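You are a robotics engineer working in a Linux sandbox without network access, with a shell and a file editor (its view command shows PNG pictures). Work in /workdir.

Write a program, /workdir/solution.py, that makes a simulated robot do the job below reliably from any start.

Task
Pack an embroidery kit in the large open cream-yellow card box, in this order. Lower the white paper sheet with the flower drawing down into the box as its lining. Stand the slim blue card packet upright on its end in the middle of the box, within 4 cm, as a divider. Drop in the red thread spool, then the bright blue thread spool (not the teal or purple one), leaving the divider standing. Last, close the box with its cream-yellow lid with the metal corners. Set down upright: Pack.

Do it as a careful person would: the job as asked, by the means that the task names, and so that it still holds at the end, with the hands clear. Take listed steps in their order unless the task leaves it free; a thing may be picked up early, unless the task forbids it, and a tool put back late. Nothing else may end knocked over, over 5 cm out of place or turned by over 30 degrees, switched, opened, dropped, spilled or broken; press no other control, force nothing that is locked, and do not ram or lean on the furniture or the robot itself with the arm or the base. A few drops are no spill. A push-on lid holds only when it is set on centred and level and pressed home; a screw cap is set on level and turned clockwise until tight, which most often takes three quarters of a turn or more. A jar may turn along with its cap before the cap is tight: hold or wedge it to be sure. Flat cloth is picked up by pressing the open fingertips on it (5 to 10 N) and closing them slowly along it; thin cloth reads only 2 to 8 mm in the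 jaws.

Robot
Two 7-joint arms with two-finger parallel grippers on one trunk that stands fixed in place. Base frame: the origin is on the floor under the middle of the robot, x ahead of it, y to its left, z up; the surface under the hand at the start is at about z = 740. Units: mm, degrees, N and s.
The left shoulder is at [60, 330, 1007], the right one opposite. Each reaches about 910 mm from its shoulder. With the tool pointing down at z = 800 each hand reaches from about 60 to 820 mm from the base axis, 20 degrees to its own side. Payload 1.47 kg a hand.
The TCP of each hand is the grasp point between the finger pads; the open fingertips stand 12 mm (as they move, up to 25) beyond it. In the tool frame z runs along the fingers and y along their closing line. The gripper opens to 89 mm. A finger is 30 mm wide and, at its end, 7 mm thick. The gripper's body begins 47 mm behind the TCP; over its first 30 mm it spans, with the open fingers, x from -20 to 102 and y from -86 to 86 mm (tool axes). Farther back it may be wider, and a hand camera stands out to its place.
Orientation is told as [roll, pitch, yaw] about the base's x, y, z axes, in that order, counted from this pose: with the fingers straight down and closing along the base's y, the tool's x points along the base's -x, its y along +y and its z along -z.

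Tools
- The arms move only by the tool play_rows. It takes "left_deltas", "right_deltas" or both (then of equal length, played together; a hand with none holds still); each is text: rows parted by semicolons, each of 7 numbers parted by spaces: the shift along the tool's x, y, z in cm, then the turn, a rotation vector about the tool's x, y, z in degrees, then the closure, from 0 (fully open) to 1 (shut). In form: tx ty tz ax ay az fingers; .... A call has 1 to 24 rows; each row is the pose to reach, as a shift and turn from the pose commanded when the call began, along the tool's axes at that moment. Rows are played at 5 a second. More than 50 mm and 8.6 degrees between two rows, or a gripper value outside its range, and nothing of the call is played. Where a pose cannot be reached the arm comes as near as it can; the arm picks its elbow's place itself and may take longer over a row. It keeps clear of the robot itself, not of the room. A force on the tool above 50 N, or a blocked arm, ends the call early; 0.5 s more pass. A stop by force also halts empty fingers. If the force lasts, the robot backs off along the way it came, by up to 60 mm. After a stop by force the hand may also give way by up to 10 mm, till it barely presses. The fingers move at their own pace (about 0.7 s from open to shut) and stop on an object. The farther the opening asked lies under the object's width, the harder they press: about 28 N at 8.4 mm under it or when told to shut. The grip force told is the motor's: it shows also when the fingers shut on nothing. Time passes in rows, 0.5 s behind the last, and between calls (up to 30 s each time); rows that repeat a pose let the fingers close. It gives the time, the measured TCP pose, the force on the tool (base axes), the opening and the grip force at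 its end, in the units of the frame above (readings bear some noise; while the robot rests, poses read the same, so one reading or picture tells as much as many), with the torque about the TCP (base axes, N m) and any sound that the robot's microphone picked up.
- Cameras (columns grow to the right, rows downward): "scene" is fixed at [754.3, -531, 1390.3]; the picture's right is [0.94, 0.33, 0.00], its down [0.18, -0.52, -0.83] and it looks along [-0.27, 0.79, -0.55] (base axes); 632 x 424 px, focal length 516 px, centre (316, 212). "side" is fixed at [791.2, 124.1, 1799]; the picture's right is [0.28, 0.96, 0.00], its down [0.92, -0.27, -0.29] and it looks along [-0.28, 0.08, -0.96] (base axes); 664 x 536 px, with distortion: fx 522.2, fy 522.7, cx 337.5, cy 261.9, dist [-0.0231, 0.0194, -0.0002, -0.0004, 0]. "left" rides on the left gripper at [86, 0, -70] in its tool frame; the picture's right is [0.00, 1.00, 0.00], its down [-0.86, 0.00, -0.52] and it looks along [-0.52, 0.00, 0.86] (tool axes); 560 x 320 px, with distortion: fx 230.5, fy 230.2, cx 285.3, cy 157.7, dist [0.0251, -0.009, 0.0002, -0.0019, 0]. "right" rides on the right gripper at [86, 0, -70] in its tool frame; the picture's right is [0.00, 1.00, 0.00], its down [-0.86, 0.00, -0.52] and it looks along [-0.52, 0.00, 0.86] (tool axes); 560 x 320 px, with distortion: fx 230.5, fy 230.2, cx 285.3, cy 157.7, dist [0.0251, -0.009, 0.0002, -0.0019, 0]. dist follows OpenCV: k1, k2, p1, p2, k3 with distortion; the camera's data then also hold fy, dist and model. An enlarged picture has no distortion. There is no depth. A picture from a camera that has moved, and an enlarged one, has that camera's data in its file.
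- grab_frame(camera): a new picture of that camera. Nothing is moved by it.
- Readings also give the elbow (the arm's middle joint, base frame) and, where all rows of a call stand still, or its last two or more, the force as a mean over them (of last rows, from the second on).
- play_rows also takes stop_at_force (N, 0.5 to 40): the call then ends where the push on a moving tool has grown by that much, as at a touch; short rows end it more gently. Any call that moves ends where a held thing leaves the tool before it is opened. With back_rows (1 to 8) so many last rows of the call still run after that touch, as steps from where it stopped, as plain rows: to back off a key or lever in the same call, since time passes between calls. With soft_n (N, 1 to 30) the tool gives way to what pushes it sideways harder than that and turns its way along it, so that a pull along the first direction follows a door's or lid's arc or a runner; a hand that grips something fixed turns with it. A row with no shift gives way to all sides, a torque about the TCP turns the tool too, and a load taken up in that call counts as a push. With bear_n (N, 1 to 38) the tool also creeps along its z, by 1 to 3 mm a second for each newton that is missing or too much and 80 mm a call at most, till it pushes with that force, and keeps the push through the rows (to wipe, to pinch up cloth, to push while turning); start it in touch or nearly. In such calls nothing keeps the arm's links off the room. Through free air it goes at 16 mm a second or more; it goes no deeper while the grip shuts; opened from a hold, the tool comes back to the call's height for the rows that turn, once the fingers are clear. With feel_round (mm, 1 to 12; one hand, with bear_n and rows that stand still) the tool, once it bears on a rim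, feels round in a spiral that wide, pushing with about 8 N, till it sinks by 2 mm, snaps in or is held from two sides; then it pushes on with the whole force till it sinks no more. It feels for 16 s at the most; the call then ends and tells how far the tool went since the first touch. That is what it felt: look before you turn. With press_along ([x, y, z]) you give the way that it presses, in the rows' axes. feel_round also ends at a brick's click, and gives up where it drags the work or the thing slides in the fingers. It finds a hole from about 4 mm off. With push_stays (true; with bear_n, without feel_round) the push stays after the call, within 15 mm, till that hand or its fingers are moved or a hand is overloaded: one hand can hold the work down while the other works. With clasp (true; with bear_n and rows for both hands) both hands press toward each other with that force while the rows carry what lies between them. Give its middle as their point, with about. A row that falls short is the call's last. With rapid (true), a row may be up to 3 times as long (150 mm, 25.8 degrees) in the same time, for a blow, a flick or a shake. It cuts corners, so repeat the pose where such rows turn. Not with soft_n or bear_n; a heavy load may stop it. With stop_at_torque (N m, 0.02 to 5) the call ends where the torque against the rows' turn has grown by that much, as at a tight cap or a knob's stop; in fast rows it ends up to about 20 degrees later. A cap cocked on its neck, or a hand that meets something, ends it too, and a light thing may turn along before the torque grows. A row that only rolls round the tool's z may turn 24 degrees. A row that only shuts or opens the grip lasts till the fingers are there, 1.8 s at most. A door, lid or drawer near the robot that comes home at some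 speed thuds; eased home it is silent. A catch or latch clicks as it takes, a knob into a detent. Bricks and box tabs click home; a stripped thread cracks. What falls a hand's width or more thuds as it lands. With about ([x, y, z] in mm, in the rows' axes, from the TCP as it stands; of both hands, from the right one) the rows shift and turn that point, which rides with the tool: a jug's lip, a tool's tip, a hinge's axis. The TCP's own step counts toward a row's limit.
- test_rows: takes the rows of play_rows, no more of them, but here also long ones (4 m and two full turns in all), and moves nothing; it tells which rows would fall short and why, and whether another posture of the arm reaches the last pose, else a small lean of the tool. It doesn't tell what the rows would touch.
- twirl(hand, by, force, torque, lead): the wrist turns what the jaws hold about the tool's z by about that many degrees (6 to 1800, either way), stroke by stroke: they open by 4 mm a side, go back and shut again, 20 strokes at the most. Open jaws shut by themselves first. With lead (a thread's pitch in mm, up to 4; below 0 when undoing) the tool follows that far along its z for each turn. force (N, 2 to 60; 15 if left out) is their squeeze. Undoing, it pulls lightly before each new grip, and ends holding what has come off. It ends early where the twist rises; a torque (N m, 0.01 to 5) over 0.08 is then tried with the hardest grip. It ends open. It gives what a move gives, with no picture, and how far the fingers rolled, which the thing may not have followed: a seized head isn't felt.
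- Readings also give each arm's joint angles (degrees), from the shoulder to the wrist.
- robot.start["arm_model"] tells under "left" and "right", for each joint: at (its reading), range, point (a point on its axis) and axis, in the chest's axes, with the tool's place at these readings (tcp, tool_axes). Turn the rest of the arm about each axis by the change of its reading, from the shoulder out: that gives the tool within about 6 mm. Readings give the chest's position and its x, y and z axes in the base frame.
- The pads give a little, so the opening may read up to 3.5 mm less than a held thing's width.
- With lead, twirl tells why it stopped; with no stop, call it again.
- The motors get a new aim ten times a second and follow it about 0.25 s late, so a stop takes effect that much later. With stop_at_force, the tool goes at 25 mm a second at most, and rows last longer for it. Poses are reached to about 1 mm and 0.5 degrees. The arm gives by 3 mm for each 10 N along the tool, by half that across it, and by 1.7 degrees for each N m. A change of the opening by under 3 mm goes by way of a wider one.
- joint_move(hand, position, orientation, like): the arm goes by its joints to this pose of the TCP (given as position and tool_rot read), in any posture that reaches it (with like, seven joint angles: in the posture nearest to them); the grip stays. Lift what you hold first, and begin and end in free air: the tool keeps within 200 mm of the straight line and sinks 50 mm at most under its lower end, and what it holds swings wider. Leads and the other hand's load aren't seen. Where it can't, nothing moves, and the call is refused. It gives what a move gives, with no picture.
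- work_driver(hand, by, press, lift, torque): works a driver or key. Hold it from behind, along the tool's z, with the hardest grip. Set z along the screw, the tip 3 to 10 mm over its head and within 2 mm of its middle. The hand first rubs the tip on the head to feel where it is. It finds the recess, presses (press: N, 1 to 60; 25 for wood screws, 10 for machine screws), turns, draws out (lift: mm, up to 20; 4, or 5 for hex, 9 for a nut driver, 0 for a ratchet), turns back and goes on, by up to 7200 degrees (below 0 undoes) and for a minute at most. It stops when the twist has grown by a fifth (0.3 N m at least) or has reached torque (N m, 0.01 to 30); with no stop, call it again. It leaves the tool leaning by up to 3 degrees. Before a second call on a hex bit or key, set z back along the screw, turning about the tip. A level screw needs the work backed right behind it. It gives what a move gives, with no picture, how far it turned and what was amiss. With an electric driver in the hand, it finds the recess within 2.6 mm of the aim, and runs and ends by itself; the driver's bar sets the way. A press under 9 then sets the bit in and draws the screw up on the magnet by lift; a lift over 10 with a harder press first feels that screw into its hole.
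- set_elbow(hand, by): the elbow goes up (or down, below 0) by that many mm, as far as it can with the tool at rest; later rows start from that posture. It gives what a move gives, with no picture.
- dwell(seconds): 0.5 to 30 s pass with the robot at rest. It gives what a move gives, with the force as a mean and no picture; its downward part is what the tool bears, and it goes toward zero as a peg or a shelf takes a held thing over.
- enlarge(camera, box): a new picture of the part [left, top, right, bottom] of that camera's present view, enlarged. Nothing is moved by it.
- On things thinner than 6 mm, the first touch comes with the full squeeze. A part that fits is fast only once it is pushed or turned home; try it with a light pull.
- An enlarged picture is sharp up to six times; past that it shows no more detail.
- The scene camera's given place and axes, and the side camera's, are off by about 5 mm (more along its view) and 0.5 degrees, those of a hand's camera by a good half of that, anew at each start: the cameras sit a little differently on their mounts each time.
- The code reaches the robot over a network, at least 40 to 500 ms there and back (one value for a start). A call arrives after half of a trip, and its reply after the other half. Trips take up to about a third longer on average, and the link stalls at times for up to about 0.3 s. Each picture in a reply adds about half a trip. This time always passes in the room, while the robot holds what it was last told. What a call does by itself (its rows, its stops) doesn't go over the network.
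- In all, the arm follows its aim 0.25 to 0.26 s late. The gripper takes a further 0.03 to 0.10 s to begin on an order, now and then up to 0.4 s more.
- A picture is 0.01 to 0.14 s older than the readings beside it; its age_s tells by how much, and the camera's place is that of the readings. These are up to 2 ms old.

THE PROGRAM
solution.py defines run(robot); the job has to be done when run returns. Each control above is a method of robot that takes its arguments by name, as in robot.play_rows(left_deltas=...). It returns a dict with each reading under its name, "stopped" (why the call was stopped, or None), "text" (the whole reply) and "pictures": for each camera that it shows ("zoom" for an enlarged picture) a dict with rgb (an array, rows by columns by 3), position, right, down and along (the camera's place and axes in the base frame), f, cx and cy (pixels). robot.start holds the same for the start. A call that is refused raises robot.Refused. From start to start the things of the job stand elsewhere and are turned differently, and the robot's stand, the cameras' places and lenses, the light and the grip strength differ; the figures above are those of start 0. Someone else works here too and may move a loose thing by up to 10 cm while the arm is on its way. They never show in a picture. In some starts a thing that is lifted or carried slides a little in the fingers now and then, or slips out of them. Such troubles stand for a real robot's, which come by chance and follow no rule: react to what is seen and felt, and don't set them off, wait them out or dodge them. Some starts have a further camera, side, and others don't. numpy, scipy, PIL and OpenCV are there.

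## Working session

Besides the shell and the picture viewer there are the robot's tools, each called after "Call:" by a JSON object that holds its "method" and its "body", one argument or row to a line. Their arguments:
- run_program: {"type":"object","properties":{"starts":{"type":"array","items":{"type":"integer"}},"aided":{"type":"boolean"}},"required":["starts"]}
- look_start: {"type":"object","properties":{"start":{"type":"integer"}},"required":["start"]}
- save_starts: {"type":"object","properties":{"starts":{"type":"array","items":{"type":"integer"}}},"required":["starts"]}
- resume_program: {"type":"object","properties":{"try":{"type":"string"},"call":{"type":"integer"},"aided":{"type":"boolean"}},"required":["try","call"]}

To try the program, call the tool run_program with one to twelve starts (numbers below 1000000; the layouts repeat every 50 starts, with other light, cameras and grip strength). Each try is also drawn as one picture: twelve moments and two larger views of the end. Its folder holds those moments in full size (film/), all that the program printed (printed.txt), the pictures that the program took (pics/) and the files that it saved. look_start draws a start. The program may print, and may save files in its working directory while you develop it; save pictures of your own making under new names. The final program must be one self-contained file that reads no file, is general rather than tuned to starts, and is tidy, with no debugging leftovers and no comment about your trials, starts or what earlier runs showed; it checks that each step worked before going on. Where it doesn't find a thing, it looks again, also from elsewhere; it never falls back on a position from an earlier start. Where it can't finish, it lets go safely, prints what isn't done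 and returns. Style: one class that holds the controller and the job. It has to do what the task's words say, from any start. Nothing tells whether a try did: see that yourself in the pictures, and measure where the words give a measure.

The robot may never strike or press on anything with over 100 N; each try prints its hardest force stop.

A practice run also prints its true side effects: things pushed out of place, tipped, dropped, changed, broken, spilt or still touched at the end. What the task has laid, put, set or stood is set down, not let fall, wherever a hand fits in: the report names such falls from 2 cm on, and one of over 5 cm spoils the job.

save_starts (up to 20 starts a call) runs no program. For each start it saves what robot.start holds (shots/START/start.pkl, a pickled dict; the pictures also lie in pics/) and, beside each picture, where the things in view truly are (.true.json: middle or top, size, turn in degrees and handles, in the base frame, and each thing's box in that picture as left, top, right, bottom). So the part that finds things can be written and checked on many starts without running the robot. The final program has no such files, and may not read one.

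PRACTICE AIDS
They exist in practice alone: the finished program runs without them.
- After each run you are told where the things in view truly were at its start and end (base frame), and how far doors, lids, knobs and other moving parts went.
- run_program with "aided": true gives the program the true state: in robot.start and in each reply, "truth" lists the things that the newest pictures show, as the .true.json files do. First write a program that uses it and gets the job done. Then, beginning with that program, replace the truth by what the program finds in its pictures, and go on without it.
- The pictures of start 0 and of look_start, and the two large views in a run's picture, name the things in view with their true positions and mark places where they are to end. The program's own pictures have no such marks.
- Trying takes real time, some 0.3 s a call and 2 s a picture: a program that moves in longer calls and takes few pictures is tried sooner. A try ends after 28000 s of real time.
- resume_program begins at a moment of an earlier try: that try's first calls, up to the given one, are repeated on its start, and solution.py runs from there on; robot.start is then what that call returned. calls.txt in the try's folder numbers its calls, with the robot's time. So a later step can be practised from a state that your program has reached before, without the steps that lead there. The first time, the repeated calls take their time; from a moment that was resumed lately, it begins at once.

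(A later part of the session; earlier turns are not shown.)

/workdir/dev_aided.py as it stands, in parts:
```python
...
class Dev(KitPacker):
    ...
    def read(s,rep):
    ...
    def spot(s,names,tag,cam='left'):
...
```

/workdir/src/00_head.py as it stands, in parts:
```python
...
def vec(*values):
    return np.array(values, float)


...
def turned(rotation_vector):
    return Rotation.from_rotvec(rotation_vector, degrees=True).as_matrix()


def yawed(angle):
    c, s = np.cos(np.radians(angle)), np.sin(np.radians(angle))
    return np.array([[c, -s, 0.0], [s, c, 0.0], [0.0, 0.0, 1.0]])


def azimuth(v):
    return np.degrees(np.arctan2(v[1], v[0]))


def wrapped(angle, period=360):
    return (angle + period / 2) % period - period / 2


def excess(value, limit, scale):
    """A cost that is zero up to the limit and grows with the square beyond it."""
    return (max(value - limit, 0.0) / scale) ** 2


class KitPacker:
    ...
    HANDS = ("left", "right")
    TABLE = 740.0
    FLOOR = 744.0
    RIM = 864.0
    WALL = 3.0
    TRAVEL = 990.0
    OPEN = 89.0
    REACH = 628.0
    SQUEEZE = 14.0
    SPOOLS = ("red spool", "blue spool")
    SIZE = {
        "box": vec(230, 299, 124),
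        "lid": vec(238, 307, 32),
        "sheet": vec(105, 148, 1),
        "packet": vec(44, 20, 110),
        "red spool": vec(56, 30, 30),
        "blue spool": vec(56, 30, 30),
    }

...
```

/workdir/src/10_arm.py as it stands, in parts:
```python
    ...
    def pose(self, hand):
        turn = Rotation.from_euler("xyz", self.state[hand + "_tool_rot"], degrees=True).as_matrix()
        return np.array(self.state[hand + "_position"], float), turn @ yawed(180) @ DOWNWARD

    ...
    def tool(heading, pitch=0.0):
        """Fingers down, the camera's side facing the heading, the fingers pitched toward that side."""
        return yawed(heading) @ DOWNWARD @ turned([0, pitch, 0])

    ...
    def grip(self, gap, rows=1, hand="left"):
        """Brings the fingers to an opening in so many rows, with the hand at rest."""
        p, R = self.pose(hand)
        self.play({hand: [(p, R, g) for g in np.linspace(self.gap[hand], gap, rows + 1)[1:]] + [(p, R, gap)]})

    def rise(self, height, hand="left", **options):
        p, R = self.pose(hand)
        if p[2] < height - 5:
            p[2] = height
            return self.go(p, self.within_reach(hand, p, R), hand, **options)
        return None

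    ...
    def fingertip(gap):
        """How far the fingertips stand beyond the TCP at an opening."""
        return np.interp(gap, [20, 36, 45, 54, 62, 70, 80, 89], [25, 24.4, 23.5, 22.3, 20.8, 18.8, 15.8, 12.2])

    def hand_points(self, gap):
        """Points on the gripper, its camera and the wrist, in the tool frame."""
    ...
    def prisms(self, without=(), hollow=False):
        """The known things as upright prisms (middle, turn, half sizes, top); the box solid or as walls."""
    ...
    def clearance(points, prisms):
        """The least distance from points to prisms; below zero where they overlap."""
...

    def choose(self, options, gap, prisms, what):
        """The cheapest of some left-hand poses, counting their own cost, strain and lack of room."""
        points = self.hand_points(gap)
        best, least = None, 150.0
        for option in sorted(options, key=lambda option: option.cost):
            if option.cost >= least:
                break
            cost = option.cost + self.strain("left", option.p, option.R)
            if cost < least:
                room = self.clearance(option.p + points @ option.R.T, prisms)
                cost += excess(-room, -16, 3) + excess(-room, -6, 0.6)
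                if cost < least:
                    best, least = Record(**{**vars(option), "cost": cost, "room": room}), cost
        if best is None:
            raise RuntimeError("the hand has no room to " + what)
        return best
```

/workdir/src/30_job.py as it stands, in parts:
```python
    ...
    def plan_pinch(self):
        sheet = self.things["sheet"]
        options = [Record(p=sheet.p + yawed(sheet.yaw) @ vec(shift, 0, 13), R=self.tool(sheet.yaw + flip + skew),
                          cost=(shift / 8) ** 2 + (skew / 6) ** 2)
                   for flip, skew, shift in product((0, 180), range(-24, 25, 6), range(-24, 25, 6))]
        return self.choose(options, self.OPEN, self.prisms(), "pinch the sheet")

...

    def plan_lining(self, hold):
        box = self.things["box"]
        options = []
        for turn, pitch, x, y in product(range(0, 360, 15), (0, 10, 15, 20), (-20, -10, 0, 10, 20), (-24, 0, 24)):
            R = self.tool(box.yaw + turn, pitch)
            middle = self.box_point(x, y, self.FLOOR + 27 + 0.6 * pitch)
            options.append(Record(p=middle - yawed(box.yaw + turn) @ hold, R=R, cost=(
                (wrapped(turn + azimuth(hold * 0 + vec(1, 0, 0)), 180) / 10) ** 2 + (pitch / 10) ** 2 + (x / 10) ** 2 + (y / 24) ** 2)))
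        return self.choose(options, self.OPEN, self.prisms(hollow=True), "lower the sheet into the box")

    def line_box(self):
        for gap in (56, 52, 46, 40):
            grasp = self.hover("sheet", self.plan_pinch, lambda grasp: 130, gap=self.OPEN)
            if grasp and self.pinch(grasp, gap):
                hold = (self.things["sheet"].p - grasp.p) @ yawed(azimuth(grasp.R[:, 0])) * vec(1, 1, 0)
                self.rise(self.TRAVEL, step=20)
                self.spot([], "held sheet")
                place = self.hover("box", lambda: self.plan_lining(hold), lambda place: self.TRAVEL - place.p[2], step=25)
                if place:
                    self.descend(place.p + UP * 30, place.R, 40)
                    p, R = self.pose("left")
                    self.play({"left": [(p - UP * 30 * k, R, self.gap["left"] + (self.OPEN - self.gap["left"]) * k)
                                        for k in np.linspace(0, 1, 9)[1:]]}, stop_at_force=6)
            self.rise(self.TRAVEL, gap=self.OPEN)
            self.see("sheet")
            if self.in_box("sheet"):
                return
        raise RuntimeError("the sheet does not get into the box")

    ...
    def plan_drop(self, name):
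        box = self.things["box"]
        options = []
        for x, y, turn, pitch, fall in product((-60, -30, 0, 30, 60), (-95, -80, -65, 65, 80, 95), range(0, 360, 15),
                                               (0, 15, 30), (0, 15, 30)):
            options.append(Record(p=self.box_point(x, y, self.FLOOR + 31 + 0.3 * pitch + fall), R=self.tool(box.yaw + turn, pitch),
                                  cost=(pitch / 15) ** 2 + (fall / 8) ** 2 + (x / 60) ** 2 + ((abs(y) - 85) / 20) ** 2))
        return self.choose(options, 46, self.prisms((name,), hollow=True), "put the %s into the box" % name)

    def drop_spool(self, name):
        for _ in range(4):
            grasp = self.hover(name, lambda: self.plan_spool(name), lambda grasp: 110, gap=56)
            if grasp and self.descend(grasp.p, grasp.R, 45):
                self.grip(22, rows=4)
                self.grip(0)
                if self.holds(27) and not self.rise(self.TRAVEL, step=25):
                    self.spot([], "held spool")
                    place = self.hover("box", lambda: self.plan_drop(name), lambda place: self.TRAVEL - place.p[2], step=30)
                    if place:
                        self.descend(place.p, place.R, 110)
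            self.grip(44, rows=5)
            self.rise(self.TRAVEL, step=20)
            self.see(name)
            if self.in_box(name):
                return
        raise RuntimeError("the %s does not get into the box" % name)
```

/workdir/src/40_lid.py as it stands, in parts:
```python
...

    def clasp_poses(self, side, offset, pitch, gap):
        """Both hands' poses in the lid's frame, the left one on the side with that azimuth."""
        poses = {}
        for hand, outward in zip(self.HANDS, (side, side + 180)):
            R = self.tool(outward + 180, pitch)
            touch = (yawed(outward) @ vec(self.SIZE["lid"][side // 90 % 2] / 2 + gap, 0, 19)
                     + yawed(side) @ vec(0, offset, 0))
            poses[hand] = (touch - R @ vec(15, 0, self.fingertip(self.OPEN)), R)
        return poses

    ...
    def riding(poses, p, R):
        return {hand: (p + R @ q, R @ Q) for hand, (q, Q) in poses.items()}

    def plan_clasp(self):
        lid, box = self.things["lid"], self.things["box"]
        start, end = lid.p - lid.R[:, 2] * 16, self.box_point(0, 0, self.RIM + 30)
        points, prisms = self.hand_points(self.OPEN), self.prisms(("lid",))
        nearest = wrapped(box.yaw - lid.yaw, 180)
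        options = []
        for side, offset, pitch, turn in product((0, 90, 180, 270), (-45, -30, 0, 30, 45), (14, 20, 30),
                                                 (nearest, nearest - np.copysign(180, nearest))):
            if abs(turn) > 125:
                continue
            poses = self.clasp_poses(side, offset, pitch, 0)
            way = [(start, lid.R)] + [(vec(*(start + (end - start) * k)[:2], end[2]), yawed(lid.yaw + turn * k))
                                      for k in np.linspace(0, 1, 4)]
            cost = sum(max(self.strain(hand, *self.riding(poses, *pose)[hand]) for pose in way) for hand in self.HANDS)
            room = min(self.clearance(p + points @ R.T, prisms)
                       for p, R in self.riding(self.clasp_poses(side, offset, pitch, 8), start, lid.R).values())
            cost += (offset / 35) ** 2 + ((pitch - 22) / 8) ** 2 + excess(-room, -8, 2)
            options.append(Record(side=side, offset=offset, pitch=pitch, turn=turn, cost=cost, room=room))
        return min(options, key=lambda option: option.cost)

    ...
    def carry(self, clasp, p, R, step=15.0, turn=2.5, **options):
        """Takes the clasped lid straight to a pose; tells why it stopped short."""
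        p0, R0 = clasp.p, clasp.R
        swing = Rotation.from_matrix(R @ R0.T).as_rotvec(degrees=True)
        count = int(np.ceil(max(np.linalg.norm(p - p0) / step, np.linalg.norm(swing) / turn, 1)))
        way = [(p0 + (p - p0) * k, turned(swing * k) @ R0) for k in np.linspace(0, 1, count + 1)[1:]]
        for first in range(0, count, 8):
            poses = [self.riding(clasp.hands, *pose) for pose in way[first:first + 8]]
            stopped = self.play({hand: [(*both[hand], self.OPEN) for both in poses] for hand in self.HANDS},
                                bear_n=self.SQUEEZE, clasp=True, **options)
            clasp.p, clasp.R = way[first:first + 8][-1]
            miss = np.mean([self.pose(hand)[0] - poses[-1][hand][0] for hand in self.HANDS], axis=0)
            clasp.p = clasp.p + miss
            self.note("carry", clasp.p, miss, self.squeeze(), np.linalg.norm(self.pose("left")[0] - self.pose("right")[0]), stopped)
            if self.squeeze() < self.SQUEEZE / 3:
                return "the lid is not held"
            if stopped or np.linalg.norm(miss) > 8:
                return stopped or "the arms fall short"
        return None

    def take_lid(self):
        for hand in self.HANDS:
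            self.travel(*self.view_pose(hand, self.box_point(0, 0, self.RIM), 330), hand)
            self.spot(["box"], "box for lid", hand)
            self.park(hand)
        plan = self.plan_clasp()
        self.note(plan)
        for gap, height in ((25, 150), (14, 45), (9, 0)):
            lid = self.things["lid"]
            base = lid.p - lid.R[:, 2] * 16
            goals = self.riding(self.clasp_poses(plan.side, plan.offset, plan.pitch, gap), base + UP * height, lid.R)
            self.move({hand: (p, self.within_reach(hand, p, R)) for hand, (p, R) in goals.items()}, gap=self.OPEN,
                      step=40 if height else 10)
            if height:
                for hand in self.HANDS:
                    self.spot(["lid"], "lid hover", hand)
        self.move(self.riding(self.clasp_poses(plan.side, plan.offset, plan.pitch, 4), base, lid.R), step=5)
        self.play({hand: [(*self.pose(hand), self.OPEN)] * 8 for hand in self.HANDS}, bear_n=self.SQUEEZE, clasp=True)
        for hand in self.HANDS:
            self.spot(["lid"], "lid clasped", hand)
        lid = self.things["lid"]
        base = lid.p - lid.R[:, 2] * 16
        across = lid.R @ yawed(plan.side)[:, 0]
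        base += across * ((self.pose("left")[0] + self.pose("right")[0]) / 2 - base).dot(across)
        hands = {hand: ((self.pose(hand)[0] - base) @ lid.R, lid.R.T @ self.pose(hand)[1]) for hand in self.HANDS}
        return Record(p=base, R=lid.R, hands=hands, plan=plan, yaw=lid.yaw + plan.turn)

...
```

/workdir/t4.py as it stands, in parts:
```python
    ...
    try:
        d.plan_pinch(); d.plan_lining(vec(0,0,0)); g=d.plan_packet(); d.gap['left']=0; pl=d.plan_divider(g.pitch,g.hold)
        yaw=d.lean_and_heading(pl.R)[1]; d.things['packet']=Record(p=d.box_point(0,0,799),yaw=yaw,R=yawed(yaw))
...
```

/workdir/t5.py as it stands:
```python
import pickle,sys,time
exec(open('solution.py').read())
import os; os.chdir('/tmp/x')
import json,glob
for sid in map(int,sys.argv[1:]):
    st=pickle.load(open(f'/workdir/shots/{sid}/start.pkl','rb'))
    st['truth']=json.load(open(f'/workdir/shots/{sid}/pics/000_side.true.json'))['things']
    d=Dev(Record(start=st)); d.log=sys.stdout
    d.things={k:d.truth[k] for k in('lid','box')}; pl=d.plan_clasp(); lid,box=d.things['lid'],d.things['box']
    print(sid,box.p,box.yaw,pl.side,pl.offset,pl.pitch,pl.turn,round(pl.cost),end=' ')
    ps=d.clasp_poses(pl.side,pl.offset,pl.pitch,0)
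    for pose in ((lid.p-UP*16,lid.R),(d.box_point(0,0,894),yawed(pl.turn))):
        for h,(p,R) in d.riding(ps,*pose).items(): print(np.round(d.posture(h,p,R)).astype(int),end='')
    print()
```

```bash
cd /workdir && python3 - <<'EOF'
import re
def sub(f,a,b,n=1):
    s=open(f).read(); assert a in s,(f,a); open(f,'w').write(s.replace(a,b) if n==0 else s.replace(a,b,n))
sub('src/00_head.py','    SQUEEZE = 14.0\n','    SQUEEZE = 14.0\n    CLASP_GAP = 64.0\n')
sub('src/10_arm.py','''    def choose(self, options, gap, prisms, what):
        """The cheapest of some left-hand poses, counting their own cost, strain and lack of room."""
        points = self.hand_points(gap)
''','''    def choose(self, options, points, prisms, what):
        """The cheapest of some left-hand poses, counting their own cost, strain and the room for the tool's points."""
''')
f='src/30_job.py'
s=open(f).read()
s=s.replace('self.choose(options, self.OPEN,','self.choose(options, self.hand_points(self.OPEN),')
for g in (60,70,56): s=s.replace('self.choose(options, %d,'%g,'self.choose(options, self.hand_points(%d),'%g)
s=s.replace('''        return self.choose(options, 46, self.prisms((name,), hollow=True), "put the %s into the box" % name)''',
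'''        points = np.vstack([self.hand_points(42), list(product((-30, 0, 30), (-15, 15), (0, 28)))])
        return self.choose(options, points, self.prisms((name,), hollow=True), "put the %s into the box" % name)''')
s=s.replace("self.grip(44, rows=5)","self.grip(24)\n            self.grip(42, rows=4)").replace("(fall / 8) ** 2","(fall / 10) ** 2")
s=s.replace("wrapped(turn + azimuth(hold * 0 + vec(1, 0, 0)), 180)","wrapped(turn + skew, 180)").replace("def plan_lining(self, hold):","def plan_lining(self, hold, skew):")
s=s.replace('''                self.rise(self.TRAVEL, step=20)
                self.spot([], "held sheet")''','''                skew = self.things["sheet"].yaw - azimuth(grasp.R[:, 0])
                self.rise(self.TRAVEL, step=20)
                self.spot([], "held sheet")''').replace("self.plan_lining(hold)","self.plan_lining(hold, skew)")
open(f,'w').write(s)
f='src/40_lid.py'
s=open(f).read()
s=s.replace('''    def clasp_poses(self, side, offset, pitch, gap):''','''    def clasp_poses(self, plan, gap):''')
s=s.replace('''zip(self.HANDS, (side, side + 180)):
            R = self.tool(outward + 180, pitch)
            touch = (yawed(outward) @ vec(self.SIZE["lid"][side // 90 % 2] / 2 + gap, 0, 19)
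                     + yawed(side) @ vec(0, offset, 0))
            poses[hand] = (touch - R @ vec(15, 0, self.fingertip(self.OPEN)), R)''','''zip(self.HANDS, (plan.side, plan.side + 180)):
            R = turned(yawed(plan.side) @ vec(-plan.lean, 0, 0)) @ self.tool(outward + 180, plan.pitch)
            touch = (yawed(outward) @ vec(self.SIZE["lid"][plan.side // 90 % 2] / 2 + gap, 0, 18)
                     + yawed(plan.side) @ vec(0, plan.offset, 0))
            poses[hand] = (touch - R @ vec(15, 0, self.fingertip(self.CLASP_GAP)), R)''')
s=s.replace('self.hand_points(self.OPEN), self.prisms(("lid",))','self.hand_points(self.CLASP_GAP), self.prisms(("lid",))')
a=s.index('        for side, offset, pitch, turn in product'); b=s.index('        return min(options')
s=s[:a]+'''        turns = [turn for turn in (nearest - 180, nearest, nearest + 180) if abs(turn) < 125]
        for side, (offset, lean), pitch, turn in product(
                (0, 90, 180, 270), ((-25, 0), (0, 0), (25, 0), (30, 5), (40, 9), (55, 10)), (15, 22, 30), turns):
            plan = Record(side=side, offset=offset, lean=lean, pitch=pitch, turn=turn)
            poses = self.clasp_poses(plan, 0)
            way = [(start, lid.R)] + [(vec(*(start + (end - start) * k)[:2], end[2]), yawed(lid.yaw + turn * k))
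                                      for k in np.linspace(0, 1, 4)]
            strain = sum(max(self.strain(hand, *self.riding(poses, *pose)[hand]) for pose in way) for hand in self.HANDS)
            room = min(self.clearance(p + points @ R.T, prisms)
                       for p, R in self.riding(self.clasp_poses(plan, 8), start, lid.R).values())
            plan.cost = strain + (offset / 35) ** 2 + (lean / 10) ** 2 + ((pitch - 22) / 8) ** 2 + excess(-room, -8, 2)
            options.append(plan)
'''+s[b:]
s=s.replace('self.clasp_poses(plan.side, plan.offset, plan.pitch, ','self.clasp_poses(plan, ')
s=s.replace('(*both[hand], self.OPEN)','(*both[hand], self.CLASP_GAP)').replace('gap=self.OPEN,\n','gap=self.CLASP_GAP,\n').replace('(*self.pose(hand), self.OPEN)','(*self.pose(hand), self.CLASP_GAP)')
open(f,'w').write(s)
sub('t5.py','pl.side,pl.offset,pl.pitch,pl.turn,round','pl.side,pl.offset,pl.lean,pl.pitch,pl.turn,round'); sub('t5.py','clasp_poses(pl.side,pl.offset,pl.pitch,0)','clasp_poses(pl,0)')
sub('t4.py','plan_lining(vec(0,0,0))','plan_lining(vec(0,0,0),0)')
EOF
cat src/*.py dev_aided.py > solution.py; python3 t5.py 0 1 5 9 10 15 18 20 31 33 34 37 39; python3 t4.py 1 10 | grep spool | cut -c1-200
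```

```text
0 [740. 220. 802.] 0.0 90 40 9 22 0.0 4 [ 246 -110   26][246 110  26][ 567 -116   65][606  75  54]
1 [729. 134. 802.] 13.0 90 40 9 22 13.0 6 [ 261 -103   22][238 117  31][483 -99  46][620  96  65]
5 [755. 142. 802.] -176.0 90 40 9 30 4.0 4 [ 264 -123   26][245 132  37][ 551 -114   61][602  95  57]
9 [679. 151. 802.] 95.0 0 30 5 15 95.0 4 [ 578 -150   72][248 -81  41][499 -96  54][590  76  60]
10 [769. 189. 802.] 180.0 90 40 9 30 0.0 4 [ 264 -123   26][246 132  37][ 594 -117   71][610  87  54]
15 [667. 220. 802.] -176.0 90 0 0 22 4.0 14 [222 -99  37][222  99  37][ 556 -109   71][628  75  70]
18 [697. 152. 802.] -86.0 180 25 0 22 -86.0 6 [307 100  37][568 155  80][ 545 -100   66][617  79  68]
20 [748. 153. 802.] 12.0 90 55 10 30 12.0 10 [ 248 -124   24][227 132  36][ 489 -113   50][618 101  64]
31 [693. 194. 802.] 96.0 180 30 5 15 -84.0 7 [339  87  43][527 158  67][512 -99  57][623  73  66]
33 [690. 121. 802.] -97.0 0 0 0 15 83.0 3 [ 581 -147   75][245 -82  35][ 601 -100   75][599  65  64]
34 [666. 186. 802.] -176.0 90 -25 0 30 4.0 9 [ 244 -115   40][244 115  40][ 574 -110   74][626  84  69]
37 [655. 189. 802.] 166.0 90 0 0 15 -14.0 10 [228 -85  37][228  85  37][ 607 -115   80][556  54  55]
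39 [679. 150. 802.] 162.0 90 25 0 15 -18.0 6 [268 -80  34][241  95  40][ 618 -115   83][531  52  51]
   0.0  plan grasp the red spool [450.  400.  767.3] head 15.0 lean 0.0 cost 0.6 room 20.3 [320.4   4.8  26.2] cpu 0.0
   0.0  plan put the red spool into the box [678.4 219.8 794.5] head 103.0 lean 15.0 cost 7.4 room 10.3 [582.3 124.7  64.8] cpu 2.5
   0.0  plan grasp the blue spool [450.  480.  767.3] head 15.0 lean 0.0 cost 0.6 room 99.0 [342.1  -6.1  27.6] cpu 0.0
   0.0  plan put the blue spool into the box [721.1  34.7 794.5] head -77.0 lean 15.0 cost 9.1 room 10.3 [613.1 -64.6  53.9] cpu 4.0
   0.0  plan grasp the red spool [450.  400.  767.3] head 15.0 lean 0.0 cost 0.6 room 20.3 [320.4   4.8  26.2] cpu 0.0
   0.0  plan put the red spool into the box [739. 269. 790.] head -105.0 lean 0.0 cost 8.7 room 8.8 [606.6 -99.9  61. ] cpu 3.3
   0.0  plan grasp the blue spool [450.  480.  767.3] head 15.0 lean 0.0 cost 0.6 room 99.0 [342.   -6.   27.6] cpu 0.0
   0.0  plan put the blue spool into the box [739.   94.  794.5] head -90.0 lean 15.0 cost 14.0 room 10.3 [625.6 -82.3  62.3] cpu 4.8
```

Call:
{"method": "run_program", "body": {
  "starts": [0,9,20,38],
  "aided": true
}}

```text
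start 0: the program ran to its end; ended at 243 s after 138 calls; force stops 0; side effects: none; picture: runs/011_start0/film.png
truly, at the start (base frame, mm): pattern sheet middle [480.0, 300.0, 740.0]; cream storage box middle [740.0, 220.0, 802.0], turned 0.0 degrees; bead pack middle [566.0, 535.0, 795.0], turned 170.0 degrees; cream storage box top [740.0, 220.0, 744.0], turned 0.0 degrees; thread spool middle [450.0, 450.0, 755.0], turned -105.0 degrees; thread spool middle [450.0, 530.0, 755.0], turned -105.0 degrees; cream storage box lid middle [430.0, 0.0, 835.0], turned 0.0 degrees; archive box lid middle [430.0, 0.0, 806.0], turned 0.0 degrees; archive box middle [430.0, 0.0, 778.0], turned 0.0 degrees; lint roller middle [610.0, 710.0, 766.0], turned -85.0 degrees
truly, at the end (base frame, mm): pattern sheet middle [745.0, 226.0, 744.0]; cream storage box middle [747.0, 227.0, 802.0], turned 0.0 degrees; bead pack middle [742.0, 230.0, 799.0], turned 179.0 degrees; cream storage box top [747.0, 227.0, 744.0], turned 0.0 degrees; thread spool middle [715.0, 129.0, 759.0], turned 1.0 degrees; thread spool middle [715.0, 327.0, 759.0], turned 0.0 degrees; cream storage box lid middle [747.0, 227.0, 851.0], turned 0.0 degrees
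truly, parts that move: teal iron dial turns from 0 (shut) to 270 (open) degrees: 0 at the start, 0 to 0 on the way, 0 at the end
end t 243.1

start 9: the program ran to its end; ended at 274 s after 128 calls; force stops 0; side effects: none; picture: runs/011_start9/film.png
truly, at the start (base frame, mm): pattern sheet middle [430.0, 200.0, 740.0]; cream storage box middle [679.0, 151.0, 802.0], turned 95.0 degrees; bead pack middle [424.0, 570.0, 795.0], turned -133.0 degrees; cream storage box top [679.0, 151.0, 744.0], turned 95.0 degrees; thread spool middle [400.0, 350.0, 755.0], turned -105.0 degrees; thread spool middle [400.0, 430.0, 755.0], turned -105.0 degrees; cream storage box lid middle [380.0, -100.0, 835.0], turned 0.0 degrees; archive box lid middle [380.0, -100.0, 806.0], turned 0.0 degrees; archive box middle [380.0, -100.0, 778.0], turned 0.0 degrees
truly, at the end (base frame, mm): pattern sheet middle [688.0, 160.0, 744.0]; cream storage box middle [687.0, 160.0, 802.0], turned 95.0 degrees; bead pack middle [687.0, 160.0, 799.0], turned -85.0 degrees; cream storage box top [687.0, 160.0, 744.0], turned 95.0 degrees; thread spool middle [784.0, 167.0, 759.0], turned 95.0 degrees; thread spool middle [610.0, 124.0, 759.0], turned -101.0 degrees; cream storage box lid middle [688.0, 160.0, 851.0], turned 95.0 degrees; lint roller middle [560.0, 610.0, 766.0], turned -85.0 degrees; sponge middle [650.0, 560.0, 756.0]
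truly, parts that move: teal iron dial turns from 0 (shut) to 270 (open) degrees: 0 at the start, 0 to 0 on the way, 0 at the end
end t 274.2

start 20: the program ran to its end; ended at 231 s after 125 calls; force stops 0; side effects: none; picture: runs/011_start20/film.png
truly, at the start (base frame, mm): pattern sheet middle [480.0, 250.0, 740.0]; cream storage box middle [748.0, 153.0, 802.0], turned 12.0 degrees; bead pack middle [661.0, 373.0, 795.0], turned 170.0 degrees; cream storage box top [748.0, 153.0, 744.0], turned 12.0 degrees; thread spool middle [450.0, 400.0, 755.0], turned -105.0 degrees; thread spool middle [450.0, 480.0, 755.0], turned -105.0 degrees; cream storage box lid middle [430.0, -50.0, 835.0], turned 0.0 degrees; archive box lid middle [430.0, -50.0, 806.0], turned 0.0 degrees; archive box middle [430.0, -50.0, 778.0], turned 0.0 degrees
truly, at the end (base frame, mm): pattern sheet middle [753.0, 161.0, 744.0]; cream storage box middle [753.0, 161.0, 802.0], turned 12.0 degrees; bead pack middle [753.0, 161.0, 799.0], turned -169.0 degrees; cream storage box top [753.0, 161.0, 744.0], turned 12.0 degrees; thread spool middle [703.0, 255.0, 759.0], turned 12.0 degrees; thread spool middle [745.0, 54.0, 759.0], turned 11.0 degrees; cream storage box lid middle [753.0, 161.0, 851.0], turned 12.0 degrees; lint roller middle [610.0, 660.0, 766.0], turned -85.0 degrees
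truly, parts that move: teal iron dial turns from 0 (shut) to 270 (open) degrees: 0 at the start, 0 to 0 on the way, 0 at the end
end t 230.9

start 38: the program ran to its end; ended at 236 s after 126 calls; force stops 0; side effects: none; picture: runs/011_start38/film.png
truly, at the start (base frame, mm): pattern sheet middle [480.0, 250.0, 740.0]; cream storage box middle [740.0, 170.0, 802.0], turned 0.0 degrees; bead pack middle [584.0, 254.0, 795.0], turned 164.0 degrees; cream storage box top [740.0, 170.0, 744.0], turned 0.0 degrees; thread spool middle [450.0, 400.0, 755.0], turned -105.0 degrees; thread spool middle [450.0, 480.0, 755.0], turned -105.0 degrees; cream storage box lid middle [430.0, -50.0, 835.0], turned 0.0 degrees; archive box lid middle [430.0, -50.0, 806.0], turned 0.0 degrees; archive box middle [430.0, -50.0, 778.0], turned 0.0 degrees
truly, at the end (base frame, mm): pattern sheet middle [761.0, 152.0, 745.0]; cream storage box middle [754.0, 179.0, 802.0], turned 0.0 degrees; bead pack middle [756.0, 179.0, 799.0], turned 180.0 degrees; cream storage box top [755.0, 179.0, 744.0], turned 0.0 degrees; thread spool middle [724.0, 259.0, 760.0], turned 148.0 degrees; thread spool middle [726.0, 78.0, 760.0], turned -180.0 degrees; cream storage box lid middle [756.0, 180.0, 852.0], turned 0.0 degrees; lint roller middle [610.0, 660.0, 766.0], turned -85.0 degrees
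truly, parts that move: teal iron dial turns from 0 (shut) to 270 (open) degrees: 0 at the start, 0 to 0 on the way, 0 at the end
end t 235.7
```

```bash
cd /workdir; grep -v " plan " runs/011_start38/log.txt | cut -c1-190 | grep -v "^ *[0-9.]* look nest"
```

```text
   0.0    TRUE sheet [480.  249.8 740. ] 4.1 tilt 1.0
   0.0    TRUE box [740. 170. 802.] 0.0 tilt 0
   0.0    TRUE packet [584. 254. 795.] 164.0 tilt 0
   0.0    TRUE lid [430. -50. 835.] 0.0 tilt 0
   0.0    TRUE red spool [450. 400. 755.] 15.0 tilt 90
   0.0    TRUE blue spool [450. 480. 755.] 15.0 tilt 90
  11.9 look survey left call 4 [ 415.4  425.9 1134. ] open 0.0 q [-15 -38   0 130   0  67   0]
  14.6 look survey left call 6 [ 629.9  166.5 1175.6] open 0.0 q [ 0  9 18 80 -4 71  2]
  17.9 look survey left call 8 [ 343.9   24.8 1159.7] open 0.0 q [ 13 -31  24 118  17  70 -14]
  25.2 look sheet left call 12 [479.6 250.9 882.3] open 88.7 q [  23   -1  -12  133    0   48 -159]
  30.3   stop stopped in row 4 (left hand): the force on the tool changed by as much as was asked; the c [478.  250.8 753.3] [-0.3 -1.4  1.2] open 88.7
  34.2    TRUE sheet [480. 251. 740.] 1.6 tilt 32.0
  37.1    TRUE sheet [477.5 252.8 776. ] 15.2 tilt 73.0
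  39.3    TRUE sheet [478.2 254.5 926. ] 15.4 tilt 73.0
  39.3 look held sheet left call 20 [476.5 252.4 989.6] open 32.8 q [  20  -10   -9  124   -2   66 -158]
  45.0    TRUE sheet [750.  169.5 939. ] 86.0 tilt 69.0
  45.0 look box left call 22 [742.  169.2 987.6] open 32.8 q [ 25  43 -20  56  13  73   8]
  47.5    TRUE sheet [748.2 168.8 799. ] 86.6 tilt 69.0
  50.0    TRUE sheet [747.  171.2 744. ] 85.8 tilt 76.0
  51.7    TRUE sheet [755.8 146.8 744. ] 85.9 tilt 17.0
  51.7    TRUE box [749. 172. 802.] 0.0 tilt 0
  51.7   stop stopped in row 5 (left hand): the force on the tool changed by as much as was asked; the c [739.1 171.8 796.2] [-0.8 -0.2  0.1] open 67.8
  53.4 look sheet left call 27 [739.7 170.8 990.4] open 89.1 q [ 24  42 -18  57  11  73   9]
  56.9 look packet left call 30 [584.1 254.9 923.6] open 70.1 q [ 25  11 -18 113   5  52 -12]
  67.0    TRUE packet [585. 252. 951.] 164.0 tilt 0
  67.0 look held packet left call 36 [584.9 252.2 989.1] open 19.6 q [ 27   8 -20 106   3  62 -10]
  69.5    TRUE packet [740. 168. 953.] 180.0 tilt 4
  69.5 look box left call 38 [737.2 168.4 991.1] open 19.6 q [ 23  42 -17  57  11  74   8]
  71.7    TRUE packet [748. 174. 841.] -180.0 tilt 0
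  73.8    TRUE packet [751. 172. 810.] 180.0 tilt 0
  76.5    TRUE sheet [755.8 147.  744. ] 85.9 tilt 22.0
  76.5    TRUE packet [750. 172. 799.] 180.0 tilt 0
  76.5   stop stopped in row 10 (left hand): the force on the tool changed by as much as was asked; the  [750.1 172.2 838.2] [0.3 0.2 1.5] open 19.6
  82.5 look packet left call 45 [749.6 171.3 950.8] open 60.0 q [ 22  47 -18  54  12  72   8]
  87.7 look red spool left call 49 [446.7 403.1 880.3] open 56.0 q [ 22  -8 -32 140  -6  48  10]
  94.3    TRUE red spool [451. 399. 755.] -196.0 tilt 90
  97.7    TRUE red spool [448. 401. 977.] -16.0 tilt 90
  97.7    TRUE red spool [449. 401. 977.] -21.0 tilt 90
  97.7 look held spool left call 55 [448.3 401.1 993. ] open 29.6 q [ 22 -18 -30 128  -9  67  13]
 105.9    TRUE red spool [720. 251. 973.] -92.0 tilt 90
 105.9 look box left call 57 [720.  251.1 988.8] open 29.6 q [  16   43  -18   54   12   84 -103]
 111.4    TRUE red spool [720. 251. 884.] -83.0 tilt 90
 116.7    TRUE red spool [717. 252. 773.] -85.0 tilt 90
 118.2    TRUE red spool [718. 253. 773.] -201.0 tilt 90
 120.2    TRUE red spool [718. 252. 759.] -91.0 tilt 90
 123.2 look red spool left call 63 [718.8 250.5 991.1] open 42.3 q [  15   43  -16   52   11   85 -102]
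 128.6 look blue spool left call 66 [448.8 478.5 877.9] open 56.4 q [ 17  -4 -38 136  -3  47  -4]
 134.9    TRUE blue spool [452. 479. 755.] -193.0 tilt 90
 138.3    TRUE blue spool [451. 479. 977.] -201.0 tilt 90
 138.3    TRUE blue spool [451. 479. 977.] -189.0 tilt 90
 138.3 look held spool left call 72 [449.8 478.2 989.5] open 29.6 q [ 20 -14 -37 125  -9  67   1]
 146.4    TRUE blue spool [720.  71. 977.] -16.0 tilt 106
 146.4 look box left call 74 [719.6  76.1 988. ] open 29.6 q [ 24  45 -15  53  26  76 -82]
 153.1    TRUE blue spool [720.  73. 896.] -1.0 tilt 105
 158.4    TRUE blue spool [720.  73. 783.] -1.0 tilt 105
 161.5    TRUE sheet [754.8 145.8 744. ] 85.2 tilt 3.0
 161.5    TRUE blue spool [720.  72. 759.] 90.0 tilt 90
 164.1 look blue spool left call 80 [720.5  76.5 988.3] open 41.4 q [ 24  45 -15  53  26  76 -82]
 167.1 look box for lid left call 82 [ 695.8  184.9 1097.5] open 41.4 q [ 42  22 -38  78  17  63 -10]
 175.3 look box for lid right call 85 [ 672.8  117.9 1087.7] open 88.8 q [ 25  40  22  54 -17  58   7]
 180.1 namespace(side=90, offset=30, lean=5, pitch=30, turn=0.0, cost=np.float64(2.8632130853553823))
 185.0 look lid hover left call 88 [400.2 154.2 997.4] open 63.8 q [ 80 -53 -56 145 -24  52 -50]
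 185.0 look lid hover right call 89 [ 399.5 -250.6  995.1] open 64.1 q [ 23 -32 -24 145  20  60 -99]
 187.0 look lid hover left call 91 [398.4 140.7 889. ] open 63.8 q [ 87 -45 -74 154 -30  31 -53]
 187.0 look lid hover right call 92 [ 399.6 -243.1  892.5] open 64.1 q [  28  -22  -28  154   29   44 -111]
 193.5 look lid clasped left call 96 [400.7 125.9 847.6] open 65.0 q [ 97 -39 -85 155 -30  20 -54]
 193.5 look lid clasped right call 97 [ 400.2 -226.5  847.1] open 64.9 q [  35  -14  -30  156   41   35 -120]
 196.2    TRUE lid [432. -50. 909.] 0.0 tilt 0
 196.2 carry [432.1 -50.4 893.5] [ 0.1 -0.1 -0.5] 12.7 352.1 None
 198.4    TRUE lid [529.  17. 909.] 0.0 tilt 0
 198.4 carry [529.4  17.4 893.9] [-0.2 -0.6  0.2] 10.8 352.6 None
 200.6    TRUE lid [628.  86. 908.] 0.0 tilt 0
 200.6 carry [627.9  86.4 893.3] [ 0.7 -0.  -0.5] 12.9 352.0 None
 202.8    TRUE lid [725. 155. 909.] 0.0 tilt 1
 202.8 carry [725.3 154.8 894.5] [ 0.7 -0.1  0.6] 13.4 352.0 None
 203.9    TRUE lid [749. 173. 909.] 0.0 tilt 1
 203.9 carry [748.8 172.6 893.8] [-0.2  0.6 -0.2] 13.9 352.4 None
 203.9 look lid over box left call 103 [717.4 348.8 920.6] open 64.5 q [ 131  -62 -110   71  -28   72  -83]
 203.9 look lid over box right call 104 [717.2  -3.6 921.6] open 64.6 q [ 29  48 -17  63  44  62 -90]
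 203.9 look lid over box scene call 105 [717.4 348.8 920.6] open 64.5 q [ 131  -62 -110   71  -28   72  -83]
 206.3    TRUE lid [740. 163. 908.] 0.0 tilt 5
 206.3 carry [741.6 163.2 893.1] [ 0.6 -0.8 -0.9] 14.7 352.2 None
 208.8    TRUE lid [740. 164. 886.] 0.0 tilt 5
 208.8 carry [741.3 164.7 871.7] [0.2 0.8 0.9] 13.7 352.0 None
 209.6    TRUE lid [739. 163. 882.] 0.0 tilt 5
 209.6 carry [740.5 163.7 867.3] [-0.5 -0.3 -0.7] 14.2 352.4 None
 212.0    TRUE sheet [758.5 149.8 744. ] 85.7 tilt 3.0
 212.0    TRUE box [753. 177. 802.] 0.0 tilt 0
 212.0    TRUE packet [754. 177. 799.] -180.0 tilt 1
 212.0    TRUE lid [753. 176. 883.] 0.0 tilt 5
 212.0    TRUE red spool [722. 257. 760.] -87.0 tilt 90
 212.0    TRUE blue spool [725.  76. 759.] 90.0 tilt 90
 212.0 carry [753.7 177.2 868.3] [-0.6 -0.1  0.3] 13.6 352.2 None
 212.8    TRUE sheet [761.2 151.5 744. ] 85.5 tilt 3.0
 212.8    TRUE box [755. 179. 802.] 0.0 tilt 0
 212.8    TRUE packet [757. 179. 799.] -180.0 tilt 1
 212.8    TRUE lid [755. 178. 883.] 0.0 tilt 5
 212.8    TRUE red spool [724. 259. 760.] -79.0 tilt 90
 212.8    TRUE blue spool [728.  78. 759.] 90.0 tilt 90
 212.8 carry [756.6 179.3 868.3] [0.6 0.3 0.3] 13.1 352.3 None
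 215.3    TRUE lid [756. 179. 871.] 0.0 tilt 1
 215.3    TRUE red spool [725. 259. 759.] -225.0 tilt 90
 215.3 carry [756.7 179.3 856.4] [ 0.2 -0.2 -0.4] 14.0 352.4 None
 216.8    TRUE lid [756. 180. 865.] 0.0 tilt 1
 216.8    TRUE red spool [725. 259. 759.] -111.0 tilt 90
 216.8 carry [756.2 179.6 851. ] [-0.3  0.   0. ] 14.1 352.1 None
 219.2    TRUE lid [757. 179. 853.] 0.0 tilt 1
 219.2    TRUE red spool [725. 259. 760.] 88.0 tilt 90
 219.2 carry [756.8 179.2 837.6] [0.7 0.  1.2] 13.4 352.4 None
 220.5    TRUE red spool [725. 259. 759.] -255.0 tilt 90
 220.5 carry [756.2 179.3 835.5] [0.2 0.3 4.6] 13.4 352.2 None
 220.5 seated True
 222.2    TRUE red spool [724. 259. 760.] -243.0 tilt 90
 222.2   stop stopped in row 4 (left hand): the held thing left the tool; the commanded pose is now the  [723.4 356.1 858.8] [ 0.7  1.7 -1.5] open 63.7
 225.2    TRUE red spool [724. 259. 760.] -238.0 tilt 90
 232.8 look find left call 125 [ 700.   190.1 1155.1] open 63.7 q [ 157  -32 -122   63  -32   78   14]
```

```bash
cd /workdir && for s in 0 9 20; do echo == $s; grep -E "TRUE|stop|text" runs/011_start$s/log.txt | cut -c1-170 | awk '$1<185'; done; grep carry runs/011_start9/log.txt | cut -c1-120 | head -8
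```

```text
== 0
   0.0    TRUE sheet [480.  299.8 740. ] 4.1 tilt 1.0
   0.0    TRUE box [740. 220. 802.] 0.0 tilt 0
   0.0    TRUE packet [566. 535. 795.] 170.0 tilt 0
   0.0    TRUE lid [430.   0. 835.] 0.0 tilt 0
   0.0    TRUE red spool [450. 450. 755.] 15.0 tilt 90
   0.0    TRUE blue spool [450. 530. 755.] 15.0 tilt 90
  28.1   stop stopped in row 4 (left hand): the force on the tool changed by as much as was asked; the c [480.6 299.8 753.4] [0.9 0.  0.7] open 89.1
  29.1    TRUE sheet [481.2 299.8 740. ] 4.1 tilt 4.0
  32.0    TRUE sheet [482.5 300.2 740. ] 3.5 tilt 31.0
  35.1    TRUE sheet [477.5 301.8 775. ] 4.7 tilt 74.0
  37.2    TRUE sheet [477.5 301.8 927. ] 4.7 tilt 74.0
  40.4    TRUE sheet [747.2 220.2 925. ] -0.3 tilt 77.0
  43.0    TRUE sheet [746.8 224.2 784. ] -0.3 tilt 77.0
  45.3    TRUE sheet [746.2 222.5 744. ] 0.5 tilt 72.0
  47.5    TRUE sheet [738.5 219.  744. ] -0.5 tilt 8.0
  63.3    TRUE packet [567. 534. 951.] 170.0 tilt 0
  65.8    TRUE packet [614. 452. 795.] 173.0 tilt 0
  65.8   stop stopped in row 10 (left hand): the held thing left the tool; the commanded pose is now the [660.9 363.8 988. ] [ 1.  -1.5 -1.6] open 0.0
  65.8   text heard: thud
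  84.0    TRUE packet [614. 453. 953.] 173.0 tilt 0
  86.9    TRUE packet [743. 222. 953.] -180.0 tilt 1
  88.8    TRUE packet [740. 219. 840.] 180.0 tilt 0
  90.5    TRUE packet [741. 220. 812.] 180.0 tilt 0
  93.5    TRUE sheet [738.5 219.  744. ] 0.0 tilt 1.0
  93.5    TRUE packet [740. 220. 799.] 180.0 tilt 0
  93.5   stop stopped in row 12 (left hand): the force on the tool changed by as much as was asked; the  [739.4 219.8 837.1] [ 0.8 -0.1  1.1] open 19.3
 110.6    TRUE red spool [450. 449. 755.] 85.0 tilt 90
 114.0    TRUE red spool [449. 448. 976.] 73.0 tilt 90
 114.0    TRUE red spool [450. 448. 976.] 65.0 tilt 90
 121.7    TRUE red spool [711. 121. 979.] -6.0 tilt 105
 127.9    TRUE red spool [709. 123. 893.] -1.0 tilt 105
 133.1    TRUE red spool [708. 122. 779.] -0.0 tilt 105
 135.6    TRUE red spool [709. 122. 759.] 89.0 tilt 90
 149.4    TRUE blue spool [450. 530. 755.] -145.0 tilt 90
 150.4    TRUE blue spool [450. 530. 755.] -182.0 tilt 90
 152.8    TRUE blue spool [448. 531. 979.] 69.0 tilt 90
 152.8    TRUE blue spool [448. 532. 980.] 62.0 tilt 90
 160.6    TRUE blue spool [712. 318. 977.] -179.0 tilt 106
 166.2    TRUE blue spool [710. 315. 891.] -180.0 tilt 106
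 171.3    TRUE blue spool [709. 317. 778.] -180.0 tilt 106
 174.3    TRUE blue spool [709. 320. 759.] -90.0 tilt 90
== 9
   0.0    TRUE sheet [430.  199.8 740. ] 4.1 tilt 1.0
   0.0    TRUE box [679. 151. 802.] 95.0 tilt 0
   0.0    TRUE packet [424. 570. 795.] -133.0 tilt 0
   0.0    TRUE lid [ 380. -100.  835.] 0.0 tilt 0
   0.0    TRUE red spool [400. 350. 755.] 15.0 tilt 90
   0.0    TRUE blue spool [400. 430. 755.] 15.0 tilt 90
  30.8   stop stopped in row 5 (left hand): the force on the tool changed by as much as was asked; the c [432.3 198.8 753.5] [-0.8 -0.5  1.3] open 88.6
  31.9    TRUE sheet [431. 200. 740.] 3.9 tilt 5.0
  34.8    TRUE sheet [430.2 199.5 740. ] 1.1 tilt 33.0
  37.8    TRUE sheet [429.5 200.8 777. ] 14.5 tilt 75.0
  40.2    TRUE sheet [429.5 200.8 927. ] 14.5 tilt 74.0
  46.4    TRUE sheet [603.  177.2 924. ] 5.2 tilt 81.0
  49.6    TRUE sheet [680.2 154.8 949. ] 5.6 tilt 65.0
  52.6    TRUE sheet [678.5 160.5 805. ] 6.3 tilt 64.0
  55.0    TRUE sheet [678.  163.2 744. ] 6.5 tilt 78.0
  57.4    TRUE sheet [681. 151. 744.] 6.3 tilt 11.0
  77.8    TRUE packet [424. 570. 955.] -133.0 tilt 0
  83.3    TRUE packet [679. 151. 951.] -85.0 tilt 0
  86.0    TRUE packet [678. 152. 842.] -85.0 tilt 0
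  88.0    TRUE packet [679. 152. 814.] -85.0 tilt 0
  91.5    TRUE sheet [680.5 150.8 744. ] 6.4 tilt 1.0
  91.5    TRUE packet [679. 151. 799.] -85.0 tilt 0
  91.5   stop stopped in row 13 (left hand): the force on the tool changed by as much as was asked; the  [679.6 150.2 835.8] [ 0.5 -1.1  0.6] open 19.7
 111.7    TRUE red spool [398. 350. 755.] -155.0 tilt 90
 115.7    TRUE red spool [396. 350. 978.] -161.0 tilt 90
 115.7    TRUE red spool [396. 350. 978.] -153.0 tilt 90
 124.5    TRUE red spool [778. 160. 975.] -94.0 tilt 109
 132.1    TRUE red spool [775. 159. 889.] -94.0 tilt 107
 137.7    TRUE red spool [773. 158. 779.] -95.0 tilt 107
 141.1    TRUE red spool [776. 159. 759.] -5.0 tilt 90
 158.1    TRUE blue spool [402. 433. 755.] -5.0 tilt 90
 161.9    TRUE blue spool [399. 431. 977.] 32.0 tilt 90
 161.9    TRUE blue spool [399. 431. 978.] -0.0 tilt 90
 170.9    TRUE blue spool [609. 114. 980.] -263.0 tilt 88
 178.4    TRUE blue spool [607. 114. 884.] -261.0 tilt 88
 183.6    TRUE blue spool [603. 114. 777.] -261.0 tilt 88
== 20
   0.0    TRUE sheet [480.  249.8 740. ] 4.1 tilt 1.0
   0.0    TRUE box [748. 153. 802.] 12.0 tilt 0
   0.0    TRUE packet [661. 373. 795.] 170.0 tilt 0
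   0.0    TRUE lid [430. -50. 835.] 0.0 tilt 0
   0.0    TRUE red spool [450. 400. 755.] 15.0 tilt 90
   0.0    TRUE blue spool [450. 480. 755.] 15.0 tilt 90
  27.2   stop stopped in row 4 (left hand): the force on the tool changed by as much as was asked; the c [479.2 249.8 753.5] [-0.1  0.6  1.4] open 88.8
  28.3    TRUE sheet [482.  249.2 740. ] 3.5 tilt 5.0
  30.9    TRUE sheet [482.5 247.8 740. ] 3.0 tilt 30.0
  33.7    TRUE sheet [478.5 251.2 775. ] 4.7 tilt 69.0
  35.9    TRUE sheet [480.  250.2 929. ] 4.7 tilt 69.0
  39.5    TRUE sheet [757.  156.5 938. ] 12.1 tilt 65.0
  42.8    TRUE sheet [756.5 154.5 796. ] 12.2 tilt 65.0
  46.0    TRUE sheet [754.8 155.2 744. ] 13.6 tilt 73.0
  48.3    TRUE sheet [748.5 153.  744. ] 12.2 tilt 7.0
  64.4    TRUE packet [663. 371. 949.] 170.0 tilt 0
  68.0    TRUE packet [749. 154. 950.] -168.0 tilt 2
  70.8    TRUE packet [747. 153. 840.] -168.0 tilt 0
  72.8    TRUE packet [749. 153. 808.] -168.0 tilt 0
  75.5    TRUE sheet [748.5 153.  744. ] 12.2 tilt 1.0
  75.5    TRUE packet [749. 154. 799.] -168.0 tilt 0
  75.5   stop stopped in row 10 (left hand): the force on the tool changed by as much as was asked; the  [748.9 153.6 839.1] [-0.7 -0.4  0.5] open 19.7
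  92.8    TRUE red spool [450. 400. 755.] -24.0 tilt 90
  93.8    TRUE red spool [450. 400. 755.] -20.0 tilt 90
  96.2    TRUE red spool [453. 400. 978.] -263.0 tilt 90
  96.2    TRUE red spool [453. 400. 978.] 74.0 tilt 90
 103.2    TRUE red spool [697. 243. 977.] -181.0 tilt 104
 108.3    TRUE red spool [698. 243. 894.] -192.0 tilt 105
 113.5    TRUE red spool [698. 243. 782.] -192.0 tilt 105
 116.4    TRUE red spool [698. 246. 759.] -102.0 tilt 90
 130.4    TRUE blue spool [453. 481. 755.] -200.0 tilt 90
 133.8    TRUE blue spool [452. 479. 979.] -215.0 tilt 90
 133.8    TRUE blue spool [452. 479. 979.] -220.0 tilt 90
 144.3    TRUE blue spool [741.  49. 976.] -32.0 tilt 108
 152.0    TRUE blue spool [740.  47. 888.] -18.0 tilt 105
 157.1    TRUE blue spool [740.  48. 779.] -12.0 tilt 104
 160.1    TRUE blue spool [742.  45. 759.] 78.0 tilt 90
 226.2 carry [382.7 -97.7 892.9] [ 0.   0.3 -1.1] 15.0 276.3 None
 228.6 carry [445.  -46.4 892.8] [-0.1 -1.  -0.3] 10.0 277.0 None
 231.1 carry [507.    6.2 892.6] [-0.4 -0.8 -0.8] 8.5 276.7 None
 233.6 carry [570.8  59.2 894.1] [ 1.  -0.2  0.5] 9.5 276.7 None
 236.0 carry [633.7 110.3 894.2] [ 1.4 -1.4  0.4] 11.6 277.3 None
 238.0 carry [680.  150.1 894.4] [ 1.  -0.9  0.4] 12.8 276.5 None
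 241.4 carry [672.4 142.  893.6] [ 0.7 -0.3 -0.4] 14.5 276.3 None
 244.2 carry [672.1 142.7 872.1] [0.3 0.4 1.3] 14.0 276.5 None
```

```bash
cd /workdir && sed -n 20,30p runs/011_start38/calls.txt | cut -c1-260; cat runs/011_start0/printed.txt | head; cat > show.py <<'EOF'
import sys,pickle,cv2,numpy as np
n=int(sys.argv[1]); ims=[]
for f in sys.argv[2:]:
    d=pickle.load(open(f,'rb')); im=cv2.resize(d['pic']['rgb'][:,:,::-1].copy(),(480,274),interpolation=cv2.INTER_AREA)
    cv2.putText(im,f.split('_start')[-1][:-4],(3,12),0,0.4,(0,0,255),1); ims.append(im)
while len(ims)%n: ims.append(ims[0]*0)
cv2.imwrite('/workdir/m.png',np.vstack([np.hstack(ims[i:i+n]) for i in range(0,len(ims),n)]))
EOF
python3 show.py 3 runs/011_start38/v0[1-9]*.pkl runs/011_start38/v1[0-5]*.pkl
```

```text
20 39.4 s grab_frame
21 45.0 s play_rows
22 45.1 s grab_frame
23 47.5 s play_rows
24 50.0 s play_rows
25 51.7 s play_rows
26 53.4 s play_rows
27 53.5 s grab_frame
28 55.4 s play_rows
29 56.9 s play_rows
30 57.0 s grab_frame
end t 243.1
```

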